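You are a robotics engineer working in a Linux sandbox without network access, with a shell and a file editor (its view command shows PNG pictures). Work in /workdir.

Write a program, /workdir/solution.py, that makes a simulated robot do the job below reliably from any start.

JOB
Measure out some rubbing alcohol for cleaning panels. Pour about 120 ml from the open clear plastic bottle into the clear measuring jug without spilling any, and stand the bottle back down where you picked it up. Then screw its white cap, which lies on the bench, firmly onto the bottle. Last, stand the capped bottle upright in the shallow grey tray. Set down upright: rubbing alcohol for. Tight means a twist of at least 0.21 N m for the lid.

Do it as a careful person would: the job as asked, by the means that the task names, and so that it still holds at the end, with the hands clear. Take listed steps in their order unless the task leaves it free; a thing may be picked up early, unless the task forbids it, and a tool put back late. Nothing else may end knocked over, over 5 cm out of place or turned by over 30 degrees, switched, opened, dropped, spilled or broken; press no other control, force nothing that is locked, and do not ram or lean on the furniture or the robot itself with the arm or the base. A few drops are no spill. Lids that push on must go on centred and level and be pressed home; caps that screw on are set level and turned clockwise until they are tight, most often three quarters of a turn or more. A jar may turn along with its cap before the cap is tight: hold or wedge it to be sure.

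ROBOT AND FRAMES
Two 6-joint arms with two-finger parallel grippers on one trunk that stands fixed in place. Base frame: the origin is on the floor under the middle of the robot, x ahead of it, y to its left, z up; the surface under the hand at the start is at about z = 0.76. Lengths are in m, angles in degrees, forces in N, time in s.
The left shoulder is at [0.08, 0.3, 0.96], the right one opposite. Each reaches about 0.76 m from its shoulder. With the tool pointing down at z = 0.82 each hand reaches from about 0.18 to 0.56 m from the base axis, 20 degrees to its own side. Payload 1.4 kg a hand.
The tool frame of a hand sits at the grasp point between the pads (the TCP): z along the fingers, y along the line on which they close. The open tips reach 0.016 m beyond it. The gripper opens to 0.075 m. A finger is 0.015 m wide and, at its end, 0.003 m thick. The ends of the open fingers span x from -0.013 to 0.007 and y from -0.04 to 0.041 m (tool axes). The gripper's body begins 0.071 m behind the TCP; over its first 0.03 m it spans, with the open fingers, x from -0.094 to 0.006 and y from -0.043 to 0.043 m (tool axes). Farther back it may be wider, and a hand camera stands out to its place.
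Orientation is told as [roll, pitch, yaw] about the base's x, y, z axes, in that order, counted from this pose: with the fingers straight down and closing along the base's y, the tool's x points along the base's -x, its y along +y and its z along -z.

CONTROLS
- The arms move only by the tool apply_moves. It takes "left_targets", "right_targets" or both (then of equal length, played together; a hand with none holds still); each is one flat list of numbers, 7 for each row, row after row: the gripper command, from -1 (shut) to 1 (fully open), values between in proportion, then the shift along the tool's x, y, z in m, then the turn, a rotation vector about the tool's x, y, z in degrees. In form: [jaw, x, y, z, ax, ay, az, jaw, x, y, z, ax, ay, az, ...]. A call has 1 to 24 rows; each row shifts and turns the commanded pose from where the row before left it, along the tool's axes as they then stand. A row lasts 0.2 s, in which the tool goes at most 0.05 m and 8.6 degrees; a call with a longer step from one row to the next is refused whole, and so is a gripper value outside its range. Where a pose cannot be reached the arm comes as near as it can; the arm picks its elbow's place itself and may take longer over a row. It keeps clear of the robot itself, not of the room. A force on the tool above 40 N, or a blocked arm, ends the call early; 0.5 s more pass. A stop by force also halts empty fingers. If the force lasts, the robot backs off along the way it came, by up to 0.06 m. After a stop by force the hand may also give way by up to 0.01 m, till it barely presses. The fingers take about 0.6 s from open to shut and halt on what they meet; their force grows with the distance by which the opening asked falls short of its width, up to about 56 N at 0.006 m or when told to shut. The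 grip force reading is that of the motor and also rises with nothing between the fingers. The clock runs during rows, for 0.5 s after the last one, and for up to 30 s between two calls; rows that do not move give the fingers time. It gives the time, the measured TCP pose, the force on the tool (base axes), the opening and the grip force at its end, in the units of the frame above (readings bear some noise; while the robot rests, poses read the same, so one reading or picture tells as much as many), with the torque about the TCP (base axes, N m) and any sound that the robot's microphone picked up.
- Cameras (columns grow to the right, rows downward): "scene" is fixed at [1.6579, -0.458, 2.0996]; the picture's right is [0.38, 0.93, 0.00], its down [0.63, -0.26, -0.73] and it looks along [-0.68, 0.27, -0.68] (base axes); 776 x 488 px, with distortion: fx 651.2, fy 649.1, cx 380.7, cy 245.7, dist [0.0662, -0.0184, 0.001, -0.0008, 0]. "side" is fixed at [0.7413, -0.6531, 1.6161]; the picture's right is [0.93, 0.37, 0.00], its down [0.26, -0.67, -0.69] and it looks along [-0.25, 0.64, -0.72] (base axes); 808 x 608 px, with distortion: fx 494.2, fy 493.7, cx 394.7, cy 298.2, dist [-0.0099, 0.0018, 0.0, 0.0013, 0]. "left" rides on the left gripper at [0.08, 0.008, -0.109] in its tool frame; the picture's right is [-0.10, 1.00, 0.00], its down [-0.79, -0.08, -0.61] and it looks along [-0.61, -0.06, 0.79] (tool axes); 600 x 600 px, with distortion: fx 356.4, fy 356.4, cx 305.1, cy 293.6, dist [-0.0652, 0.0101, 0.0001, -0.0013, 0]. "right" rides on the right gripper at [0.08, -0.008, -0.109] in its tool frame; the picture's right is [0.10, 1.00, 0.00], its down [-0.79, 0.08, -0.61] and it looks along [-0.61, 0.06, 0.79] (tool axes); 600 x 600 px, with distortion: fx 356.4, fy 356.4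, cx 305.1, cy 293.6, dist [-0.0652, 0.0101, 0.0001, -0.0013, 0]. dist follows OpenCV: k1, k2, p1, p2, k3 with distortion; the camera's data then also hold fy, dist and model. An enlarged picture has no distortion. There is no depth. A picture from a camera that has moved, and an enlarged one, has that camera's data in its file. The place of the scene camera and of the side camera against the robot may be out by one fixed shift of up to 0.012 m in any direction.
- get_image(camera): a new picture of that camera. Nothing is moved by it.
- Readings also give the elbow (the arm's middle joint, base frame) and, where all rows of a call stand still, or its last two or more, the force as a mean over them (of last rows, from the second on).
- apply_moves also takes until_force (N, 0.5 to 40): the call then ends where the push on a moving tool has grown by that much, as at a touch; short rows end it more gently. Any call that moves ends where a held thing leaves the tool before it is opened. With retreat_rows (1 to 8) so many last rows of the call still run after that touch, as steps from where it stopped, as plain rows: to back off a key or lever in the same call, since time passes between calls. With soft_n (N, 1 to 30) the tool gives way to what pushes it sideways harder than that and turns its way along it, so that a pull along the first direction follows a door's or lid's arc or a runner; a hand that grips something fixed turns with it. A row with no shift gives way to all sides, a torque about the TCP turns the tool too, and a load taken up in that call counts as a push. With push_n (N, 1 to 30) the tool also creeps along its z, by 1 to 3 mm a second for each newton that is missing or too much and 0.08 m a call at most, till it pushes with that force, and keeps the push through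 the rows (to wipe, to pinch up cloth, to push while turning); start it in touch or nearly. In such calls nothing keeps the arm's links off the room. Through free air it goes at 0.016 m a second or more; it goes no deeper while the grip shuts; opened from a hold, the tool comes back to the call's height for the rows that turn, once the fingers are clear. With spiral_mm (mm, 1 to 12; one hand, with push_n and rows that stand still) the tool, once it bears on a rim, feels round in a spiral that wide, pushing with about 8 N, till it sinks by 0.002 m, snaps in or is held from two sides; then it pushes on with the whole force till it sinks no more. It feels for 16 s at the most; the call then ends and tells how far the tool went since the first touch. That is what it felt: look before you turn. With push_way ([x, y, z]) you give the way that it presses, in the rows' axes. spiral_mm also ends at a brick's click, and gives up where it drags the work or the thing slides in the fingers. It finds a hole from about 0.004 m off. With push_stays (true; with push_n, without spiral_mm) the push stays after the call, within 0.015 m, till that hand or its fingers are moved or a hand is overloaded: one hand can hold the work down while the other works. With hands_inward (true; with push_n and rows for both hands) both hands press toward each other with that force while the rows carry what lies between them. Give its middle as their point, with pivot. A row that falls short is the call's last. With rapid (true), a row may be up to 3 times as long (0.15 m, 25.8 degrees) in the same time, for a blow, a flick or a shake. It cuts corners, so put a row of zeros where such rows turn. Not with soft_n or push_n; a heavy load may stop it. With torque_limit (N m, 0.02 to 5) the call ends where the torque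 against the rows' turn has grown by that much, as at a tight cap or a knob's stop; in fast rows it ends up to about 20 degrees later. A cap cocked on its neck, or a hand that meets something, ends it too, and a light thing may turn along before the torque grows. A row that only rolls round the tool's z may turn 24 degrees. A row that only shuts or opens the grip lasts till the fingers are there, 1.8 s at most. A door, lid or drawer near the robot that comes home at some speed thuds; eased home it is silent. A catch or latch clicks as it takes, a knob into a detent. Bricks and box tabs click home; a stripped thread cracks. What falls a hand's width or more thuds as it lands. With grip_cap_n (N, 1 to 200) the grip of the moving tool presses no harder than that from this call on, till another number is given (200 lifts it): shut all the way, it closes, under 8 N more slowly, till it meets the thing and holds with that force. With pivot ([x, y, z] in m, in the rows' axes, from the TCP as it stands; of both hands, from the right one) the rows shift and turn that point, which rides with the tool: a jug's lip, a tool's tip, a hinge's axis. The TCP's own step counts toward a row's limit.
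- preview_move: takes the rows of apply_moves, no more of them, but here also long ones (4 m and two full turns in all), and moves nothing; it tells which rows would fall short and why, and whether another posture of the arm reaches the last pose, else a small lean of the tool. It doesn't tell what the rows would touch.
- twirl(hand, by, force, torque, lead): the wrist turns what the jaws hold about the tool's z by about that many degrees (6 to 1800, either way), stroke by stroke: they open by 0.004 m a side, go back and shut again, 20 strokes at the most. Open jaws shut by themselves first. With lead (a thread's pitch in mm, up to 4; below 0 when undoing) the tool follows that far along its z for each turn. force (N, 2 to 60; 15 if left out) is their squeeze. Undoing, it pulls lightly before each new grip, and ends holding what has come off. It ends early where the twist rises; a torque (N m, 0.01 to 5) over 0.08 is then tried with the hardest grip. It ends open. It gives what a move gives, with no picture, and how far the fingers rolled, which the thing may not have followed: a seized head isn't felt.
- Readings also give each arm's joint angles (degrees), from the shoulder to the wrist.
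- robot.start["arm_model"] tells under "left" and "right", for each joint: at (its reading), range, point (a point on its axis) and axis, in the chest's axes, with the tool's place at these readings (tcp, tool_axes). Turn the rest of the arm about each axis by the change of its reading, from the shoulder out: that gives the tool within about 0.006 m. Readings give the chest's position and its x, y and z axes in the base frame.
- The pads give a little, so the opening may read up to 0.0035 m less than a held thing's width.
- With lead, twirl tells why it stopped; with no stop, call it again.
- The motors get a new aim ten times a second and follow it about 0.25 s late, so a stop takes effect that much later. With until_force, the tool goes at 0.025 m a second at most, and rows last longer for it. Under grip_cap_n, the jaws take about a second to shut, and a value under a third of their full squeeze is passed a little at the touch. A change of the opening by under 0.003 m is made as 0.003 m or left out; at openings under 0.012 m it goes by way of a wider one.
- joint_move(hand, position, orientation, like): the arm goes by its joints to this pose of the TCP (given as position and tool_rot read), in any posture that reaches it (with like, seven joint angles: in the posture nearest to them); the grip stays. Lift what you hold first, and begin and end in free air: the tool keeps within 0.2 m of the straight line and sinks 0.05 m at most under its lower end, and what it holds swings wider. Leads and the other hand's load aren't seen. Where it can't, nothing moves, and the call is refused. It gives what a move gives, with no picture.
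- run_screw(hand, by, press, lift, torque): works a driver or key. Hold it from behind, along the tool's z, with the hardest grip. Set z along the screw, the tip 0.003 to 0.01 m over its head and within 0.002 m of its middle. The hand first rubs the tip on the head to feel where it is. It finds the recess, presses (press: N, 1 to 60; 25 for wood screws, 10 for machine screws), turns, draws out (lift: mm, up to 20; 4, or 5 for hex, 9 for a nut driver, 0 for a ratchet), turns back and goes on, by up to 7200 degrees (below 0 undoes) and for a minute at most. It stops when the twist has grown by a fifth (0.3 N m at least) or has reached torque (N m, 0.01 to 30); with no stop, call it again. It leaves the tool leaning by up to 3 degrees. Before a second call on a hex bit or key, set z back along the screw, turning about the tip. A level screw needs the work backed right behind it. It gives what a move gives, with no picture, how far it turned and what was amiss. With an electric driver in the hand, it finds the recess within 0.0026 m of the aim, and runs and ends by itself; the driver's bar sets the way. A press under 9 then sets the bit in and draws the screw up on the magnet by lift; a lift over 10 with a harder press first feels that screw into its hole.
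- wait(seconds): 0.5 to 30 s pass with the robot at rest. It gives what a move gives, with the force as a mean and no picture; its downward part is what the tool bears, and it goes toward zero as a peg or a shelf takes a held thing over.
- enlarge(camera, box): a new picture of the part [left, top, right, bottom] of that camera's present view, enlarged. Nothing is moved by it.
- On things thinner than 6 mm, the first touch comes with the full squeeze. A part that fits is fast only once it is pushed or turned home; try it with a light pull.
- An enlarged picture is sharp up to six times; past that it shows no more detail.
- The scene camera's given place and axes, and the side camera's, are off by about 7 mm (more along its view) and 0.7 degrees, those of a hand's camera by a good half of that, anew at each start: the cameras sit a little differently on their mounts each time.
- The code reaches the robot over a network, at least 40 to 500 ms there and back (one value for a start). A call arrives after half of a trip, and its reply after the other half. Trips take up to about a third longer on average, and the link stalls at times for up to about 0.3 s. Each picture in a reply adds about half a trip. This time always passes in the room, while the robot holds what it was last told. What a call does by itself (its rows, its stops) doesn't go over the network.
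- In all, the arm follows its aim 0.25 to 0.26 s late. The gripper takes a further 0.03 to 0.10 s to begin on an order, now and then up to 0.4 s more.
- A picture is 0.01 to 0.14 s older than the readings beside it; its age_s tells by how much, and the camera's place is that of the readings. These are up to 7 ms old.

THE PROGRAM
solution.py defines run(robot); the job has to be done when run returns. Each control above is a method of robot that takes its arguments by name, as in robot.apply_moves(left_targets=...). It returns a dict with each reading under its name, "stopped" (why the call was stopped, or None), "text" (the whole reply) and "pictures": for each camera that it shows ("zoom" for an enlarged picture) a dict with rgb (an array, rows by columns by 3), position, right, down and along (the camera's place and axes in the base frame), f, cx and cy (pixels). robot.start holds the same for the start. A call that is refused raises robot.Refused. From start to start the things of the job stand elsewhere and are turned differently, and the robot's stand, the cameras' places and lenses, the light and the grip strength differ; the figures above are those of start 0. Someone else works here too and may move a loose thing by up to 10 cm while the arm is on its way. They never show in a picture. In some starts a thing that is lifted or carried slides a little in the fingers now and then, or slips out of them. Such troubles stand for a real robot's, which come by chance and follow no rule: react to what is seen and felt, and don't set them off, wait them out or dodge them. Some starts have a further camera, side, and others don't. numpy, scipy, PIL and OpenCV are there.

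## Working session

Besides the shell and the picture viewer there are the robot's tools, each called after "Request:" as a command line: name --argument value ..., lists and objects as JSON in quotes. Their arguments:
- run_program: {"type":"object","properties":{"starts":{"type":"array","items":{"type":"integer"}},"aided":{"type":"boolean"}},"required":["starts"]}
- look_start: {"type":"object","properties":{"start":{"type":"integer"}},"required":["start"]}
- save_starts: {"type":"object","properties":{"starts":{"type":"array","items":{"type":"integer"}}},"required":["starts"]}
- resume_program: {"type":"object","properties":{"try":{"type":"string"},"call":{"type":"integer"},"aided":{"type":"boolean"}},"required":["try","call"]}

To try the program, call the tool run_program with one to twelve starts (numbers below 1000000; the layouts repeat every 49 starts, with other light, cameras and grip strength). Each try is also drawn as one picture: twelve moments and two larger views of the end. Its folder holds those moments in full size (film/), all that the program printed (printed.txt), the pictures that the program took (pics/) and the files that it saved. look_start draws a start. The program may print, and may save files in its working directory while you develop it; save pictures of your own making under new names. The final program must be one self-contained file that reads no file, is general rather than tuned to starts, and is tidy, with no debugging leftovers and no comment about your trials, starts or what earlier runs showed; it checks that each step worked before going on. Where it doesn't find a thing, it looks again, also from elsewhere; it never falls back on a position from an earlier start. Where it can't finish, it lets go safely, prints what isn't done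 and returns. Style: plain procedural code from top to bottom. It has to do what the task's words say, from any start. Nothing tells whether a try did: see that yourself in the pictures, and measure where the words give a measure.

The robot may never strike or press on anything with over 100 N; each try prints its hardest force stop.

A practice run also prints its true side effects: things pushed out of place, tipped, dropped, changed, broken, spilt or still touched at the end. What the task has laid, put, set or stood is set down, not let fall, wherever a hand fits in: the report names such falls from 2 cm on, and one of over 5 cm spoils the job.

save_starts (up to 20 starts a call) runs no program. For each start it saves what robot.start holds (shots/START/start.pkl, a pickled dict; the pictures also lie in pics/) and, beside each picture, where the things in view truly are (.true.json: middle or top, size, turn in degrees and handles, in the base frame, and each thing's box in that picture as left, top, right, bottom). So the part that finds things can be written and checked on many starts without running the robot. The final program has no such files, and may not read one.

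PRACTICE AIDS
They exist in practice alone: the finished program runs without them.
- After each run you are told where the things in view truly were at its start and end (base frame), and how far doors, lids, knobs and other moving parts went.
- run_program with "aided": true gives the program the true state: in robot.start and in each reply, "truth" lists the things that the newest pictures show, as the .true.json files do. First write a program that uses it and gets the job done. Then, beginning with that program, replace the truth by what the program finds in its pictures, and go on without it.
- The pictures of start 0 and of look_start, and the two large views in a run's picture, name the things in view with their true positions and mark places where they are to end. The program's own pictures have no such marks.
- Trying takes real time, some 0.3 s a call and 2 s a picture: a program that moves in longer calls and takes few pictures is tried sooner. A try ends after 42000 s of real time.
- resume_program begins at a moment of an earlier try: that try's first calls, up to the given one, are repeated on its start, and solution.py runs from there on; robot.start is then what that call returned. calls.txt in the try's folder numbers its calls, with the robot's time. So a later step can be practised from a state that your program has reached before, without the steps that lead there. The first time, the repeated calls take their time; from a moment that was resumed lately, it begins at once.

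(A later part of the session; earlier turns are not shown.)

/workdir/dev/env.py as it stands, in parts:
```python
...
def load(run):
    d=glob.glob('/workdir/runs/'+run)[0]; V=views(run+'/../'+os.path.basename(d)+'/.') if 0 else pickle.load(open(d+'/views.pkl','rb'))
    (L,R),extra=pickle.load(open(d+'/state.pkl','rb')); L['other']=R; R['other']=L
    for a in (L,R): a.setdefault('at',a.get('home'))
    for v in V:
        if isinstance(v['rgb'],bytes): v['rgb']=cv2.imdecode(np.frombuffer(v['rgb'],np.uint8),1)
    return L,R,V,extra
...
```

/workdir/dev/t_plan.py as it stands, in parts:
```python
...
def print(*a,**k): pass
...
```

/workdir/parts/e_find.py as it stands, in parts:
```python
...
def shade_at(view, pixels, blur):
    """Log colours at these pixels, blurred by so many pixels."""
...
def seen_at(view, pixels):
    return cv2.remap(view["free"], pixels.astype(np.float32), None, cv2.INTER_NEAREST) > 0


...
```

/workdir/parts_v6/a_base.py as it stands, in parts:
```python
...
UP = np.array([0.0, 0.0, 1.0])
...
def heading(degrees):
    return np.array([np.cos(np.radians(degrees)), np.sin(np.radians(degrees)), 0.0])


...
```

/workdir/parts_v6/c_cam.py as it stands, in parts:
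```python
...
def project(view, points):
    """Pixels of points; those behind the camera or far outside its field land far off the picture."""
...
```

View /tmp/a.png

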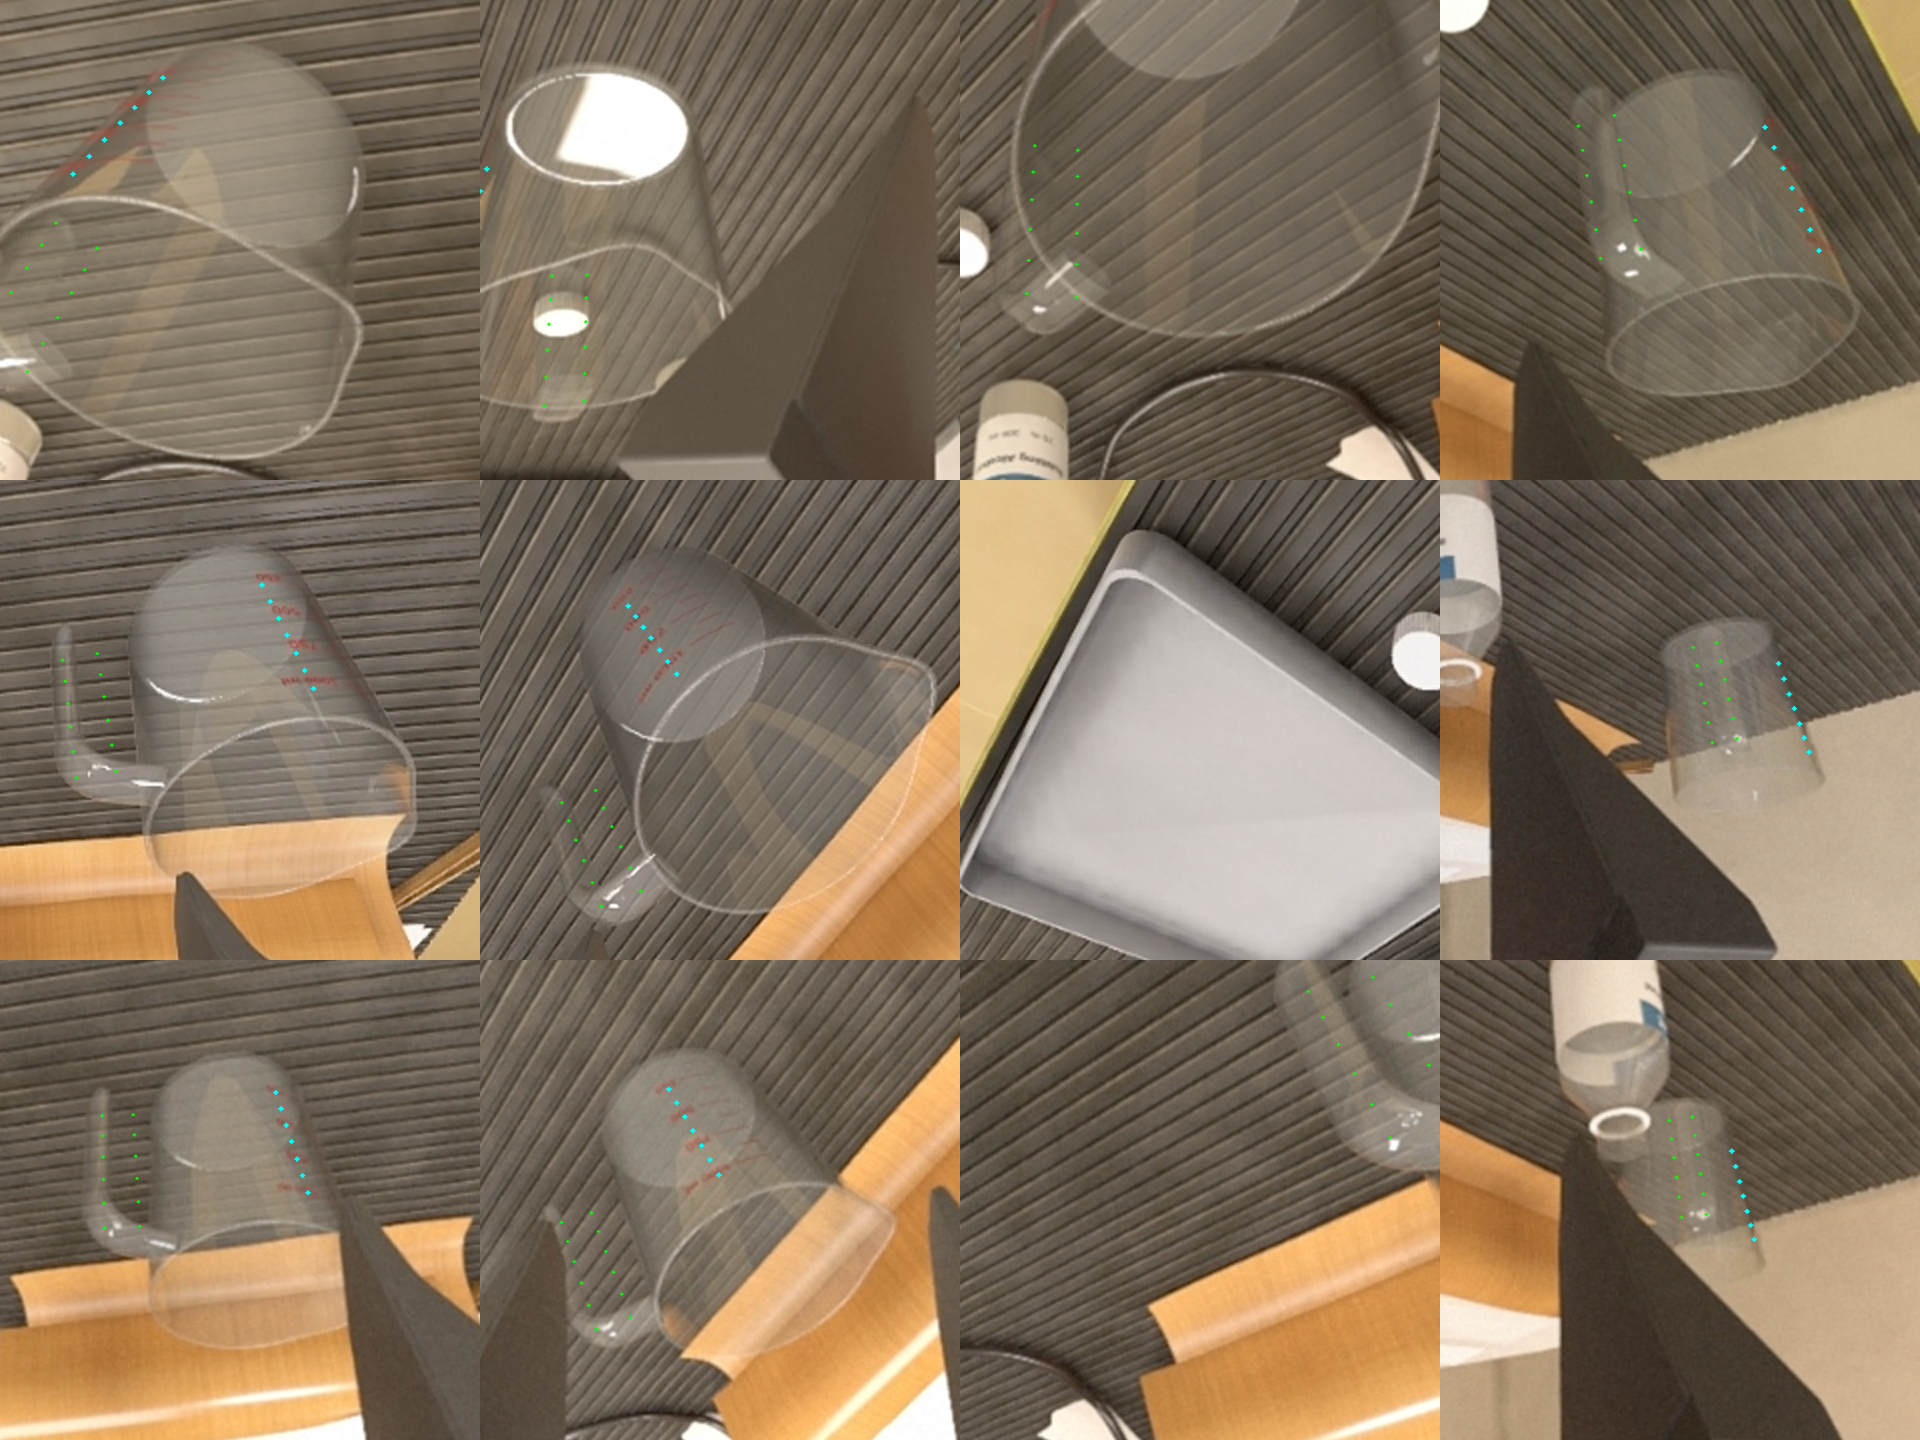

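```bash
cd /workdir && cat > dev/t_handle.py <<'EOF'
exec(open('/workdir/dev/env.py').read())
cv2.setNumThreads(1)
S=pickle.load(open('/tmp/handles.pkl','rb'))
az=np.arange(0,360,3)
def red(view,jug,shifts,blur=.9):
    H=np.array([0.0345, 0.05, 0.065, 0.079, 0.0935, 0.1065, 0.1195]); outward=np.array([heading(a-84) for a in az]); o=[]
    for s in shifts:
        h=H+s; px=project(view,jug+outward[:,None]*(.0495+.0735*h)[:,None]+h[:,None]*UP)
        r,seen=shade_at(view,px,blur)@[1,-1,0],seen_at(view,px)
        o.append((np.diff(r)*[-1,1,-1,1,-1,1])*seen[:,1:]*seen[:,:-1])
    return np.array(o)
def sm(x,k=2): return sum(np.roll(x,i,-1) for i in range(-k,k+1))
D=[]
for name,kind,W,p,y,j in S:
    X=[{**v,'rgb':cv2.imdecode(np.frombuffer(v['rgb'],np.uint8),1),'free':cv2.imdecode(np.frombuffer(v['free'],np.uint8),0)} for v in W]
    D.append((name,kind,y,np.array([red(v,p,np.arange(-4,5)*.0025) for v in X])))
pickle.dump(D,open('/tmp/hd.pkl','wb'))
EOF
python3 dev/t_handle.py; cat > /tmp/t.py <<'EOF'
import pickle,numpy as np
D=pickle.load(open('/tmp/hd.pkl','rb')); az=np.arange(0,360,3)
def sm(x,k=2): return sum(np.roll(x,i,-1) for i in range(-k,k+1))
def ev(label,f):
    o=[]
    for kind in('survey','round','one'):
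        E=[];M=[]
        for n,k,y,R in D:
            if k!=kind: continue
            s=f(R); e=(az-y+180)%360-180; E.append(abs(e[s.argmax()])); near=np.abs(e)<35; M.append(s[near].max()/max(s[~near].max(),1e-3))
        E=np.array(E); o.append('%s wrong %d/%d >15: %d minratio %s'%(kind,(E>35).sum(),len(E),(E>15).sum(),np.sort(M)[:3].round(1)))
    print(label,*o,sep=' | ')
ev('old',lambda R:sm(np.tanh(R[:,4]/.05).sum(-1)).sum(0))
for w in(2,3,4):
  for t in(.03,.05,.1):
    for pw in (1,2,3):
      ev('w%d t%.2f p%d'%(w,t,pw),lambda R:(np.maximum(sm(np.tanh(R[:,4-w:5+w]/t).sum(-1),3).max(1),0)**pw).sum(0)**(1/pw))
EOF
python3 /tmp/t.py
```

```text
old | survey wrong 2/24 >15: 2 minratio [0.5 0.8 1.9] | round wrong 2/24 >15: 2 minratio [0.2 0.9 1.7] | one wrong 8/48 >15: 8 minratio [-0.2  0.1  0.1]
w2 t0.03 p1 | survey wrong 0/24 >15: 0 minratio [1.1 1.2 1.7] | round wrong 0/24 >15: 1 minratio [1.4 1.4 1.4] | one wrong 6/48 >15: 10 minratio [0.3 0.4 0.5]
w2 t0.03 p2 | survey wrong 0/24 >15: 0 minratio [1.6 1.8 2. ] | round wrong 0/24 >15: 0 minratio [1.6 1.9 2. ] | one wrong 6/48 >15: 10 minratio [0.3 0.4 0.5]
w2 t0.03 p3 | survey wrong 0/24 >15: 0 minratio [1.6 1.7 2. ] | round wrong 0/24 >15: 0 minratio [1.7 1.7 2. ] | one wrong 6/48 >15: 10 minratio [0.3 0.4 0.5]
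w2 t0.05 p1 | survey wrong 0/24 >15: 0 minratio [1.6 1.7 1.8] | round wrong 0/24 >15: 1 minratio [1.6 1.6 1.6] | one wrong 7/48 >15: 12 minratio [0.3 0.5 0.5]
w2 t0.05 p2 | survey wrong 0/24 >15: 0 minratio [2.  2.1 2.2] | round wrong 0/24 >15: 0 minratio [1.9 1.9 2.1] | one wrong 7/48 >15: 12 minratio [0.3 0.5 0.5]
w2 t0.05 p3 | survey wrong 0/24 >15: 0 minratio [1.8 2.1 2.2] | round wrong 0/24 >15: 0 minratio [1.7 2.1 2.1] | one wrong 7/48 >15: 12 minratio [0.3 0.5 0.5]
w2 t0.10 p1 | survey wrong 0/24 >15: 0 minratio [2.  2.1 2.3] | round wrong 0/24 >15: 0 minratio [1.8 1.8 1.9] | one wrong 8/48 >15: 14 minratio [0.3 0.4 0.5]
w2 t0.10 p2 | survey wrong 0/24 >15: 0 minratio [2.1 2.1 2.4] | round wrong 0/24 >15: 0 minratio [1.9 1.9 2.1] | one wrong 8/48 >15: 14 minratio [0.3 0.4 0.5]
w2 t0.10 p3 | survey wrong 0/24 >15: 0 minratio [2.  2.2 2.2] | round wrong 0/24 >15: 0 minratio [1.7 1.9 2.1] | one wrong 8/48 >15: 14 minratio [0.3 0.4 0.5]
w3 t0.03 p1 | survey wrong 0/24 >15: 0 minratio [1.1 1.2 1.5] | round wrong 0/24 >15: 1 minratio [1.3 1.4 1.7] | one wrong 6/48 >15: 10 minratio [0.4 0.5 0.5]
w3 t0.03 p2 | survey wrong 0/24 >15: 0 minratio [1.6 1.7 1.7] | round wrong 0/24 >15: 1 minratio [1.5 1.9 1.9] | one wrong 6/48 >15: 10 minratio [0.4 0.5 0.5]
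w3 t0.03 p3 | survey wrong 0/24 >15: 0 minratio [1.6 1.6 1.8] | round wrong 0/24 >15: 0 minratio [1.6 1.7 1.7] | one wrong 6/48 >15: 10 minratio [0.4 0.5 0.5]
w3 t0.05 p1 | survey wrong 0/24 >15: 0 minratio [1.5 1.6 1.7] | round wrong 0/24 >15: 1 minratio [1.4 1.6 2.3] | one wrong 8/48 >15: 12 minratio [0.4 0.5 0.6]
w3 t0.05 p2 | survey wrong 0/24 >15: 0 minratio [1.7 1.9 2.1] | round wrong 0/24 >15: 0 minratio [1.6 1.9 2.1] | one wrong 8/48 >15: 12 minratio [0.4 0.5 0.6]
w3 t0.05 p3 | survey wrong 0/24 >15: 0 minratio [1.6 1.9 2.1] | round wrong 0/24 >15: 0 minratio [1.7 1.8 1.9] | one wrong 8/48 >15: 12 minratio [0.4 0.5 0.6]
w3 t0.10 p1 | survey wrong 0/24 >15: 0 minratio [1.7 1.8 2.3] | round wrong 0/24 >15: 0 minratio [1.6 1.9 2. ] | one wrong 10/48 >15: 15 minratio [0.4 0.4 0.5]
w3 t0.10 p2 | survey wrong 0/24 >15: 0 minratio [1.9 1.9 2. ] | round wrong 0/24 >15: 0 minratio [1.8 1.9 2.2] | one wrong 10/48 >15: 15 minratio [0.4 0.4 0.5]
w3 t0.10 p3 | survey wrong 0/24 >15: 0 minratio [1.7 2.  2.1] | round wrong 0/24 >15: 0 minratio [1.7 1.9 2. ] | one wrong 10/48 >15: 15 minratio [0.4 0.4 0.5]
w4 t0.03 p1 | survey wrong 0/24 >15: 0 minratio [1.  1.2 1.5] | round wrong 0/24 >15: 1 minratio [1.3 1.3 1.7] | one wrong 7/48 >15: 12 minratio [0.5 0.5 0.6]
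w4 t0.03 p2 | survey wrong 0/24 >15: 0 minratio [1.6 1.6 1.7] | round wrong 0/24 >15: 1 minratio [1.4 1.5 1.8] | one wrong 7/48 >15: 12 minratio [0.5 0.5 0.6]
w4 t0.03 p3 | survey wrong 0/24 >15: 0 minratio [1.6 1.6 1.7] | round wrong 0/24 >15: 0 minratio [1.4 1.5 1.6] | one wrong 7/48 >15: 12 minratio [0.5 0.5 0.6]
w4 t0.05 p1 | survey wrong 0/24 >15: 0 minratio [1.4 1.5 1.6] | round wrong 0/24 >15: 1 minratio [1.5 1.5 1.9] | one wrong 9/48 >15: 14 minratio [0.5 0.5 0.6]
w4 t0.05 p2 | survey wrong 0/24 >15: 0 minratio [1.6 1.8 2.1] | round wrong 0/24 >15: 0 minratio [1.6 1.6 1.9] | one wrong 9/48 >15: 14 minratio [0.5 0.5 0.6]
w4 t0.05 p3 | survey wrong 0/24 >15: 0 minratio [1.6 1.8 2.1] | round wrong 0/24 >15: 0 minratio [1.5 1.7 1.7] | one wrong 9/48 >15: 14 minratio [0.5 0.5 0.6]
w4 t0.10 p1 | survey wrong 0/24 >15: 0 minratio [1.6 1.7 2.1] | round wrong 0/24 >15: 0 minratio [1.6 1.8 2.1] | one wrong 11/48 >15: 17 minratio [0.4 0.5 0.5]
w4 t0.10 p2 | survey wrong 0/24 >15: 0 minratio [1.8 1.8 1.9] | round wrong 0/24 >15: 0 minratio [1.7 1.8 1.9] | one wrong 11/48 >15: 17 minratio [0.4 0.5 0.5]
w4 t0.10 p3 | survey wrong 0/24 >15: 0 minratio [1.7 2.  2. ] | round wrong 0/24 >15: 0 minratio [1.6 1.7 1.8] | one wrong 11/48 >15: 17 minratio [0.4 0.5 0.5]
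```

```bash
cd /workdir && ls && cp -r parts parts_v7 && cp solution.py solution_v7.py && wc -l parts/*.py && cat parts/e_find.py
```

```text
__pycache__
dev
parts
parts_v1
parts_v2
parts_v3
parts_v4
parts_v5
parts_v6
pics
runs
shots
solution.py
solution_v6.py
start0
v
  210 parts/a_base.py
  110 parts/b_move.py
  147 parts/c_cam.py
  165 parts/d_room.py
  275 parts/e_find.py
  115 parts/f_survey.py
  215 parts/g_grasp.py
  157 parts/h_pour.py
  201 parts/i_cap.py
   95 parts/j_run.py
 1690 total


# ---------------------------------------------------------------- finding things
# A round thing is known by its outline, a table of probes. Each probe compares the picture just
# inside and just outside of an edge. Its columns: height, radius, angle from the side that faces the
# camera (nan on a silhouette), side of the silhouette, slope of the wall, kind of edge, weight.

# The inside is brighter, is darker, is seen through plastic, is the mat seen through plastic, is a light
# grey against the dark mat or the yellow floor, or just differs.
BRIGHT, DARK, VEIL, HAZE, GREY, ANY = range(6)


def arc(z, radius, first, last, n, kind, weight=1.0):
    return [(z, radius, np.radians(a), 0, 0, kind, weight) for a in np.linspace(first, last, n)]


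def flanks(z0, r0, z1, r1, n, kind, weight=1.0):
    return [(z, r, np.nan, side, (r1 - r0) / (z1 - z0), kind, weight)
            for side in (-1, 1) for z, r in np.linspace((z0, r0), (z1, r1), n)]


OUTLINES = {name: np.array(probes) for name, probes in {
    "cap": arc(0.0005, 0.016, -75, 75, 9, BRIGHT) + arc(0.0155, 0.0156, 105, 255, 9, BRIGHT)
    + flanks(0.003, 0.016, 0.013, 0.016, 3, BRIGHT),
    "bottle": flanks(0.038, 0.031, 0.092, 0.031, 8, BRIGHT) + arc(0.034, 0.031, -70, 70, 10, BRIGHT)
    + arc(0.096, 0.031, 110, 250, 10, BRIGHT, 0.7) + arc(0.142, 0.0162, 0, 340, 18, BRIGHT, 0.5)
    + arc(0.142, 0.0128, 0, 340, 18, DARK, 0.3) + flanks(0.006, 0.031, 0.028, 0.031, 3, VEIL, 0.5),
    "jug": flanks(0.006, 0.0502, 0.12, 0.0585, 14, VEIL, 0.7) + arc(0.145, 0.06, 100, 260, 16, VEIL, 0.7)
    + arc(0.0, 0.0495, -75, 75, 14, HAZE) + arc(0.004, 0.048, 80, 280, 18, HAZE),
    "capped bottle": flanks(0.007, 0.0302, 0.093, 0.031, 12, ANY) + arc(0.0332, 0.031, -65, 65, 10, ANY)
    + arc(0.0967, 0.031, -65, 65, 10, ANY) + arc(CAP_HOME + 0.016, 0.0156, 90, 270, 12, BRIGHT),
    "near bottle": flanks(0.007, 0.0302, 0.03, 0.0302, 5, ANY) + flanks(0.037, 0.031, 0.093, 0.031, 11, ANY)
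    + flanks(0.112, 0.0302, 0.122, 0.0231, 3, ANY, 0.7) + arc(0.0022, 0.028, -60, 60, 10, ANY, 0.7)
    + arc(0.0332, 0.031, -65, 65, 14, ANY) + arc(0.0967, 0.031, -65, 65, 14, ANY),
    "near cap": arc(0.0, 0.0161, -80, 80, 24, BRIGHT) + arc(0.0162, 0.015, 110, 250, 16, ANY)
    + flanks(0.002, 0.01635, 0.008, 0.01635, 6, ANY),
    "neck": arc(0.1401, 0.0158, -70, 70, 20, ANY) + arc(0.141, 0.016, 75, 105, 7, ANY) + arc(0.141, 0.016, 255, 285, 7, ANY)
    + arc(0.1416, 0.0158, 110, 250, 18, ANY, 0.7) + arc(0.1417, 0.0126, -60, 60, 12, ANY, 0.5)
    + flanks(0.147, 0.013, 0.156, 0.013, 5, ANY, 0.7),
    "near jug": arc(0.0, 0.0497, -70, 70, 24, BRIGHT) + arc(JUG_FLOOR, 0.0483, -70, 70, 24, BRIGHT),
}.items()}
SURE = {"bottle": 0.18, "cap": 0.34, "jug": 0.18, "tray": 0.28,     # the least scores that count as seen
        "capped bottle": 0.2, "near bottle": 0.25, "near cap": 0.36, "neck": 0.25, "near jug": 0.12}
RANDOM = np.random.default_rng(0)


def shade_at(view, pixels, blur):
    """Log colours at these pixels, blurred by so many pixels."""
    level = max(0, int(round(2 * np.log2(blur / 0.6))))
    shades = view.setdefault("shades", {})
    if level not in shades:
        shades[level] = cv2.GaussianBlur(np.log(view["rgb"].astype(np.float32) + 12), (0, 0), 0.6 * 2 ** (level / 2))
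    return cv2.remap(shades[level], pixels.astype(np.float32), None, cv2.INTER_LINEAR, borderMode=cv2.BORDER_REPLICATE)


def seen_at(view, pixels):
    return cv2.remap(view["free"], pixels.astype(np.float32), None, cv2.INTER_NEAREST) > 0


def edge_votes(view, points, tangents, kinds, reach):
    """How well each edge shows (-1 to 1), and whether it is in sight. The inside lies left of the tangent."""
    inward = reach * unit(np.cross(view["C"] - points, tangents))
    inner, outer = project(view, points + inward), project(view, points - inward)
    seen = seen_at(view, inner) & seen_at(view, outer)
    if not seen.any():
        return np.zeros(seen.shape), seen
    blur = 0.22 * np.median(np.linalg.norm(inner[seen] - outer[seen], axis=1))
    inside, outside = shade_at(view, inner, blur), shade_at(view, outer, blur)
    step = (inside - outside).mean(-1)
    dim = np.tanh((4.95 - outside.mean(-1)) / 0.15)
    bluer = np.tanh((inside - outside) @ [-20, 0, 20]) * np.exp(-step * step * 2)
    veil, haze, grey = step * dim / 0.2, step / 0.3, (inside - outside) @ [-1.5, 0, 2.5]
    middle, beside = (inner + outer) / 2, (inner - outer)[..., ::-1] * [0.5, -0.5]
    across = np.linalg.norm(inside - outside, axis=-1)
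    along = 1.5 * np.linalg.norm(shade_at(view, middle + beside, blur) - shade_at(view, middle - beside, blur), axis=-1)
    votes = np.choose(kinds, [step / (np.abs(step) + 0.35), -step / (np.abs(step) + 0.35),
                              1.2 * veil / (1 + veil * veil) + 0.3 * bluer,
                              (1.2 * haze / (1 + haze * haze) + 0.3 * bluer) * (dim + 1) / 2,
                              grey / (np.abs(grey) + 0.35), (across - along) / (across + along + 0.05)])
    return votes * seen, seen


def outline_edges(view, outline, bases, axes):
    """For each base point and axis, the points and tangents of an outline's probes."""
    z, r, angle, side, slope = outline.T[:5]
    to_camera = view["C"] - bases
    height = (to_camera * axes).sum(1, keepdims=True)
    away = np.linalg.norm(to_camera - height * axes, axis=1, keepdims=True)
    u = ((to_camera - height * axes) / away)[:, None]
    w = np.cross(axes[:, None], u)
    angle = np.where(side == 0, angle, side * np.arccos(np.clip((r + slope * (height - z)) / away, -1, 1)))[..., None]
    out = np.cos(angle) * u + np.sin(angle) * w
    points = bases[:, None] + z[:, None] * axes[:, None] + r[:, None] * out
    tangents = np.where(side[:, None] == 0, np.cos(angle) * w - np.sin(angle) * u,
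                        side[:, None] * (axes[:, None] + slope[:, None] * out))
    return points, tangents


def outline_score(views, outline, bases, axes, reach):
    """For each base point and axis, how well the outline shows in the views; and in how many views' worth."""
    axes, weights = np.broadcast_to(axes, bases.shape), outline[:, 6] / outline[:, 6].sum()
    kinds = outline[:, 5].astype(int)
    votes, seen = np.sum([np.array(edge_votes(view, *outline_edges(view, outline, bases, axes), kinds, reach)) @ weights
                          for view in views], 0)
    return votes / (seen + 0.15 * len(views)), seen


def close_in(score, spans, reaches, samples=300):
    """The numbers, each within about its span of zero, that score best as the probes' reach narrows."""
    tried = RANDOM.normal(size=(3 * samples, len(spans))) * spans * 0.6
    for reach in reaches:
        scores = score(tried, reach)
        top = tried[np.argsort(-scores)[:samples // 8]]
        a, b, c = top[RANDOM.integers(len(top), size=(3, samples))]
        tried = np.vstack([top, a + RANDOM.uniform(0.1, 0.8, (samples, 1)) * (b - c)])
    return top[0], scores.max()


def find_standing(views, name, near=None, within=0.0):
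    """The foot of a round thing that stands on the bench, anywhere or near a place, and how well it shows."""
    outline = OUTLINES[name]
    if near is None:
        spots = np.mgrid[0.26:0.80:0.009, -0.66:0.62:0.009].reshape(2, -1).T
    else:
        spots = np.mgrid[-within:within + 0.001:0.006, -within:within + 0.001:0.006].reshape(2, -1).T + near[:2]
    spots = np.c_[spots, np.full(len(spots), BENCH if near is None else near[2])]
    scores = outline_score(views, outline[::2] if near is None else outline, spots, UP, 0.007)[0]
    found = []
    while len(found) < 3 and scores.max() > -1:
        spot = spots[scores.argmax()]
        scores[np.linalg.norm(spots - spot, axis=1) < 0.025] = -1
        shift, score = close_in(lambda x, reach: outline_score(views, outline, spot + x @ np.eye(2, 3), UP, reach)[0],
                                [0.009, 0.009], [0.004, 0.003, 0.002, 0.002], 100)
        found.append((spot + shift @ np.eye(2, 3), score))
    return max(found, key=lambda each: each[1])


def find_handle(views, jug):
    """The azimuth of the jug's handle, told by the red numbers of the scale, which lie 84 degrees before it."""
    azimuths = np.arange(0, 360, 3)
    heights = np.array([0.0345, 0.05, 0.065, 0.079, 0.0935, 0.1065, 0.1195])
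    outward = np.array([heading(azimuth - 84) for azimuth in azimuths])
    points = jug + outward[:, None] * (0.0495 + 0.0735 * heights)[:, None] + heights[:, None] * UP
    scores = np.zeros(len(azimuths))
    for view in views:
        pixels = project(view, points)
        redness, seen = shade_at(view, pixels, 0.9) @ [1, -1, 0], seen_at(view, pixels)
        ripple = np.tanh(np.diff(redness) * [-1, 1, -1, 1, -1, 1] / 0.05)
        scores += (ripple * seen[:, 1:] * seen[:, :-1]).sum(1)
    return azimuths[sum(np.roll(scores, k) for k in (-2, -1, 0, 1, 2)).argmax()]


def tray_score(views, places, reach):
    """For each place (x, y, azimuth), how well the tray's outline shows in the views."""
    steps = np.linspace(-0.75, 0.75, 6)
    spots = np.array([(k, step) for k in (1, -1) for step in steps] + [(step, k) for k in (1, -1) for step in steps])
    turns = np.exp(1j * np.radians(places[:, 2:]))
    rim, out = places[:, :2] @ [[1], [1j]] + turns * (spots * TRAY[:2] @ [1, 1j]), turns * (np.fix(spots) @ [1, 1j])
    rim, out = (np.stack([z.real, z.imag, 0 * z.real], -1) for z in (rim, out))
    votes, seen = 0, 0
    for view in views:
        facing = ((view["C"] - rim) * out).sum(-1, keepdims=True) > 0
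        points = rim + BENCH * UP + np.where(facing, -0.005 * out, TRAY[2] * UP)
        view_votes, view_seen = edge_votes(view, points, np.cross(UP, out), GREY, reach)
        votes, seen = votes + view_votes.mean(1), seen + view_seen.mean(1)
    return votes / (seen + 0.15 * len(views))


def find_tray(views, near=None, within=0.0):
    """The tray's place (x, y, azimuth), anywhere or near a place, and how well it shows."""
    if near is None:
        places = np.mgrid[0.3:0.74:0.025, -0.66:0.62:0.025, 0:180:10].reshape(3, -1).T
    else:
        places = np.mgrid[-within:within + 0.001:0.015, -within:within + 0.001:0.015, -30:31:6].reshape(3, -1).T + near
    place = places[tray_score(views, places, 0.02).argmax()]
    found = []
    for first, span in ((place, 1), (place + [0, 0, 90], 1)) if near is None else ((place, 1), (near, 1), (near, 0.2)):
        shift, score = close_in(lambda x, reach: tray_score(views, first + x, reach), span * np.array([0.04, 0.04, 8]),
                                [0.02, 0.012, 0.008, 0.005, 0.004])
        found.append((first + shift, score))
    return max(found, key=lambda each: each[1])


def within_tray(foot, tray):
    return np.all(np.abs((foot - tray["foot"]) @ turn(UP, tray["azimuth"]))[:2] < TRAY[:2] - 0.025)


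def find_in_tray(views, tray):
    """The capped bottle's place in the tray, against which its label hardly shows; or None."""
    foot, score = find_standing(views, "capped bottle", tray["foot"] + TRAY_FLOOR * UP, 0.09)
    return {"foot": foot, "azimuth": 0.0} if score > SURE["capped bottle"] and within_tray(foot, tray) else None


def find(views, room, name, near=None):
    """Where a thing stands, anywhere or as far from a place as it may have been moved; None if it isn't seen."""
    if not views:
        return None
    tray = room.get("tray") if name == "bottle" else None
    if tray and near and within_tray(near["foot"], tray):
        return find_in_tray(views, tray)
    if name == "cap" and "bottle" in room:
        hiding = thing_balls("bottle", room["bottle"]["foot"], UP)
        views = [{**view, "free": view["free"] & free_pixels(view, hiding)} for view in views]
    if name == "tray":
        place, score = find_tray(views, near and np.r_[near["foot"][:2], near["azimuth"]], 0.12)
        foot, azimuth = np.r_[place[:2], BENCH], place[2]
    else:
        foot, score = find_standing(views, name, near and near["foot"], 0.12)
        azimuth = find_handle(views, foot) if name == "jug" else 0.0
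    if score > SURE[name]:
        return {"foot": foot, "azimuth": azimuth}
    return find_in_tray(views, tray) if tray and near is None else None


def nearest_edges(view, points, tangents, reach):
    """The picture's strongest edges within reach of these probes: their places, normals and weights."""
    normals, steps = unit(np.cross(view["C"] - points, tangents)), np.linspace(-reach, reach, 41)
    pixels = project(view, points + steps[:, None, None] * normals)
    slopes = np.linalg.norm(np.gradient(np.exp(shade_at(view, pixels, 0.85)), axis=0), axis=-1)
    slopes /= np.linalg.norm(pixels[1] - pixels[0], axis=-1) + 1e-9
    best = (slopes * np.exp(-0.5 * (steps / reach) ** 2)[:, None]).argmax(0)
    weights = slopes.max(0) / (slopes.max(0) + 10) * (best % 40 > 0) * seen_at(view, pixels).all(0)
    return points + steps[best, None] * normals, normals, weights


def fit_outline(view, name, foot, axis, spans, reaches):
    """The foot and axis of a round thing that is seen from near by, and how well it shows.

    The spans tell how far the guess may be out: sideways, in depth, along the axis, and in the lean of the axis
    (radians) sideways and in depth. Each rough fit is drawn onto the nearest edges, and the best one is kept.
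    """
    outline, spans = OUTLINES[name], np.array(spans) + 1e-9
    sideways = unit(np.cross(axis, view["C"] - foot))
    frame = np.array([sideways, np.cross(axis, sideways), axis])

    def moved(x):
        shifts = np.atleast_2d(x) * spans
        axes = unit(axis + shifts[:, 3:] @ frame[:2])
        return foot + shifts[:, :3] @ frame - outline[:, 0].mean() * (axes - axis), axes

    def score(x, reach):
        return outline_score([view], outline, *moved(x), reach)[0] - 0.01 * np.square(x).sum(-1)

    def probes(x):
        return [each[0] for each in outline_edges(view, outline, *moved(x))]

    def snapped(x):
        for reach in reaches[-1] * np.array([3, 2, 1.2, 0.8]):
            edges, normals, weights = nearest_edges(view, *probes(x), reach)
            weights *= 4 * outline[:, 6] / reach
            x = least_squares(lambda x: np.r_[((probes(x)[0] - edges) * normals).sum(1) * weights, 0.5 * x],
                              x, loss="cauchy", max_nfev=6).x
        return x

    fits = [snapped(x) for x in [np.zeros(5), *(close_in(score, np.ones(5), reaches[skip:], 400)[0] for skip in range(3))]]
    feet, axes = moved(fits[score(np.array(fits), 0.6 * reaches[-1]).argmax()])
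    any_edges = np.where(np.arange(7) == 5, ANY, outline)
    return feet[0], axes[0], outline_score([view], any_edges, feet, axes, 0.6 * reaches[-1])[0][0]


def fit_mount(arm, views):
    """Find where the camera sits on the hand from the outline of the open fingers in its views."""
    corners = np.array([(-0.0493, 0.0405, -0.0285), (-0.0086, 0.0381, 0.0155), (0.005, 0.0381, 0.0155),
                        (0.005, 0.0404, 0.0155), (0.0067, 0.0467, -0.0195), (0.0067, 0.0616, -0.0535)])
    probes = np.array([(a + (b - a) * (k + 0.5) / n, b - a)
                       for a, b, n in zip(corners, corners[1:], (8, 2, 2, 6, 6)) for k in range(n)])
    points, tangents = np.vstack([probes, probes * [1, -1, 1]]).transpose(1, 0, 2)
    on_hand = [{**view, "C": arm["mount_read"][0], "A": arm["mount_read"][1], "free": np.ones_like(view["free"])}
               for view in views]

    def score(shifts, reach):
        return np.mean([edge_votes(view, points - shifts[:, None], tangents, ANY, reach)[0] for view in on_hand], (0, 2))

    arm["mount_shift"] = close_in(score, [0.008] * 3, [0.004, 0.003, 0.002, 0.0012, 0.0008, 0.0006, 0.0006])[0]
    calibrate(arm)
```

```bash
cd /workdir && cat parts/f_survey.py parts/j_run.py; grep -c . /tmp/mc0 /tmp/mc1; grep '!!!!' /tmp/mc0 /tmp/mc1; pgrep -af t_mc
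```

```text
# ---------------------------------------------------------------- looking round

# Poses of the left hand (TCP, azimuth, pitch, roll) from which the bench is surveyed; the right hand mirrors them.
SURVEYS = [[((0.36, 0.30, 1.05), 0, 70, 0), ((0.42, 0.42, 1.04), 15, 65, 60),
            ((0.46, 0.10, 1.04), -30, 55, -60), ((0.38, 0.14, 1.04), -35, 62, 0)],
           [((0.50, 0.36, 1.02), 5, 55, 0), ((0.50, 0.20, 1.02), -25, 58, 0),
            ((0.40, 0.02, 1.04), -55, 52, 0), ((0.27, 0.26, 1.06), -55, 66, 0)]]
# How each thing is looked at: height of the point aimed at, elevations, least distance, angle off the camera's axis.
SIGHTS = {"bottle": (0.08, (40, 30, 50, 22), 0.30, 20), "cap": (0.008, (48, 38, 30), 0.24, 20),
          "jug": (0.02, (22, 26), 0.42, 27), "tray": (0.0, (42, 32, 25), 0.46, 18)}


def holder_of(arms, name):
    return next((arm for arm in arms if arm["held"] and arm["held"]["name"] == name), None)


def survey_views(arms, room, poses):
    """Views from these poses with the cameras of the empty hands."""
    views = []
    for arm in (arm for arm in arms if arm["held"] is None):
        side, first = arm["side"], not arm["levelled"]
        own = []
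        for p, azimuth, pitch, roll in poses:
            goal = joints_for(arm, (np.array(p) * [1, side, 1], aim(azimuth * side, pitch, roll * side)))
            if goal is not None and clearance(arm, room, [goal]) > 0.03:
                go(arm, room, goal)
                own.append(look_at_bench(arm))
        if first:
            fit_mount(arm, own)
        views += [place_view(arm, view) for view in own]
        rest(arm, room)
    return views


def survey(arms, room, names):
    """Look for those of these things whose places aren't known; if need be, from further poses."""
    views = []
    for poses in SURVEYS:
        missing = [name for name in names if name not in room and not holder_of(arms, name)]
        if missing:
            views += survey_views(arms, room, poses)
        for name in missing:
            place = find(views, room, name)
            if place:
                room[name] = place


def look_round(arms, room):
    """See whether anything has been moved in the meantime."""
    views = survey_views(arms, room, SURVEYS[0])
    for name, before in room.items():
        place = find(views, room, name)
        if place and np.linalg.norm(place["foot"] - before["foot"]) > 0.02:
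            room[name] = place


def sight(arm, room, q, name, point):
    """By how much the line from the hand's camera to a point of a thing passes all else."""
    line = balls_between(camera_at(arm, true_pose(arm, q))[0], point, 0.0, 0.008)
    return room_round(line, room, robot_balls(arm["other"]), name)


def off_shoulder(arm, q):
    """The distance of the hand from its own shoulder and upper arm."""
    p, R, points, _ = chain(arm, q)
    own = np.vstack([balls_between(points[1] - 0.11 * UP, points[1], 0.05), balls_between(points[1], points[2], 0.042)])
    return room_round(placed(hand_balls(JAW), (p, R)), {}, own)


def viewing_posture(arm, room, name):
    """A posture from which the hand's camera has a free sight of a thing."""
    height, elevations, least, off_axis = SIGHTS[name]
    target = room[name]["foot"] + height * UP
    radial = bearing(target - arm["points"][0])

    def options():
        for distance in least + np.arange(0, 0.25, 0.04):
            for elevation in elevations:
                for azimuth in radial + arm["side"] * np.array([0, -12, 12, -25, 25, -40, 40]):
                    R = aim(azimuth, elevation + 37.7 - off_axis)
                    C = target - distance * aim(azimuth, elevation)[:, 2]
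                    q = joints_for(arm, (C - R @ arm["mount"][0], R), spare=5)
                    if q is not None and off_shoulder(arm, q) > 0.03:
                        yield min(clearance(arm, room, [q]) - 0.02, sight(arm, room, q, name, target + 0.015 * UP)), q

    posture = first_good(options(), 0.03, 0.0)
    if posture is None:
        raise Setback(f"the {arm['hand']} hand finds no place from which to see the {name}")
    return posture


def still_there(arm, room, name):
    """Whether a thing in sight stands where it stood. Its place is brought up to date.

    The jug keeps its surveyed place, which is the better one for the pouring hand, and notes where this camera sees it.
    """
    before = room.pop(name)
    place = find([look_at_bench(arm)], room, name, before)
    if place is None:
        raise Setback(f"the {name} is not where it was")
    stayed = np.linalg.norm(place["foot"] - before["foot"]) < 0.02
    room[name] = {**before, "seen": place["foot"]} if stayed and name == "jug" else place
    return stayed


def look_up(arm, room, name):
    """Go and look at a thing, and follow it if it has been moved."""
    for _ in range(3):
        go(arm, room, viewing_posture(arm, room, name))
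        if still_there(arm, room, name):
            return
    del room[name]
    raise Setback(f"the {name} is not where it was")


# ---------------------------------------------------------------- the tray, and the job as a whole

def tray_spots(room):
    return spots_round(room["tray"]["foot"] + TRAY_FLOOR * UP)


def carry_to_tray(arms, room):
    """Set the bottle down in the tray, once the other hand's camera has seen that the tray is still under it."""
    arm = pick_bottle_for(arms, room, tray_spots(room))
    watcher = arm["other"]
    for _ in range(3):
        plan = bring_over(arm, room, tray_spots(room))
        go(watcher, room, viewing_posture(watcher, room, "tray"))
        stayed = still_there(watcher, room, "tray")
        rest(watcher, room)
        if stayed:
            set_down(arm, room, *plan)
            return
    raise Setback("the tray does not stay where it is")


def stand_in_tray(arms, room, job):
    """Stand the capped bottle in the tray, and make sure that the tray lies round it."""
    nearer = max(arms, key=lambda arm: arm["side"] * room["tray"]["foot"][1])
    if within_tray(room["bottle"]["foot"], room["tray"]):
        look_up(nearer, room, "bottle")
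    else:
        carry_to_tray(arms, room)
    room["tray"] = find(survey_views([nearer], room, SURVEYS[0]), room, "tray", room["tray"]) or room["tray"]
    if not within_tray(room["bottle"]["foot"], room["tray"]):
        raise Setback("the bottle does not stand in the tray")


def rise(arms):
    """Lift both hands clear of whatever stands on the bench."""
    for arm in arms:
        p = pose_now(arm)[0]
        above = joints_for(arm, (np.r_[p[:2], BENCH + 0.275], aim(bearing(p - arm["points"][0]), 62)))
        play(arm, joint_line(arm, joints_now(arm), rest_posture(arm) if above is None else above))


def regroup(arms, room, job):
    """Take the empty hands out of the way, and put down whatever is held where it stood."""
    for arm in sorted(arms, key=lambda arm: bool(arm["held"])):
        if arm["held"] is None:
            set_jaw(arm, JAW)
            if pose_now(arm)[0][2] < BENCH + 0.22:
                back_out(arm, room, None)
            rest(arm, room)
        elif not arm["held"]["lifted"]:
            let_go(arm, room)
    for arm in arms:
        if arm["held"]:
            survey(arms, room, job["loose"])
            set_down(arm, room, *bring_over(arm, room, spots_round(arm["held"]["stood"])))


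def carry_out(step, words, arms, room, job):
    """Do a step. After a setback, clear the hands, look round and begin it again. Returns whether it is done."""
    for attempt in range(8):
        try:
            if attempt:
                regroup(arms, room, job)
            if attempt > 1:
                look_round(arms, room)
            survey(arms, room, job["loose"])
            for name in job["loose"]:
                if name not in room and not holder_of(arms, name):
                    raise Setback(f"the {name} is nowhere to be seen")
            step(arms, room, job)
            return True
        except (Setback, arms[0]["robot"].Refused) as setback:
            print(f"While {words}: {setback}.")
    return False


def run(robot):
    arms = [make_arm(robot, "left"), make_arm(robot, "right")]
    arms[0]["other"], arms[1]["other"] = arms[1], arms[0]
    room, job = {}, {"loose": list(POSTS)}
    steps = [(pour, "pouring 120 ml into the jug"), (stand_back, "standing the bottle back"),
             (screw_cap, "screwing the cap on"), (stand_in_tray, "standing the bottle in the tray")]
    rise(arms)
    while steps and carry_out(*steps[0], arms, room, job):
        del steps[0]
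    if not steps:
        print("The job is done.")
        return
    try:
        regroup(arms, room, job)
    except (Setback, robot.Refused) as setback:
        print(f"While clearing the hands: {setback}.")
    print("Not done:", "; ".join(words for _, words in steps) + ".")
/tmp/mc0:56
/tmp/mc1:56
/tmp/mc0:64 cap [54. -5.] 15 [Lb] Sl None 4s Sr None 8s !!!! Setback('the hands have no room to screw the cap on') ['screw_cap', 'plan_capping'] e0 15s
/tmp/mc0:106 cap [37. 36.] 8 [Lb] Sl None 5s Sr None 5s !!!! Setback('the hands have no room to screw the cap on') ['screw_cap', 'plan_capping'] e0 14s
/tmp/mc1:35 jug [ 67. -29.] 35 !!!! Setback('neither hand can both take the bottle and tilt it over the jug') ['pour'] e0 0s
```

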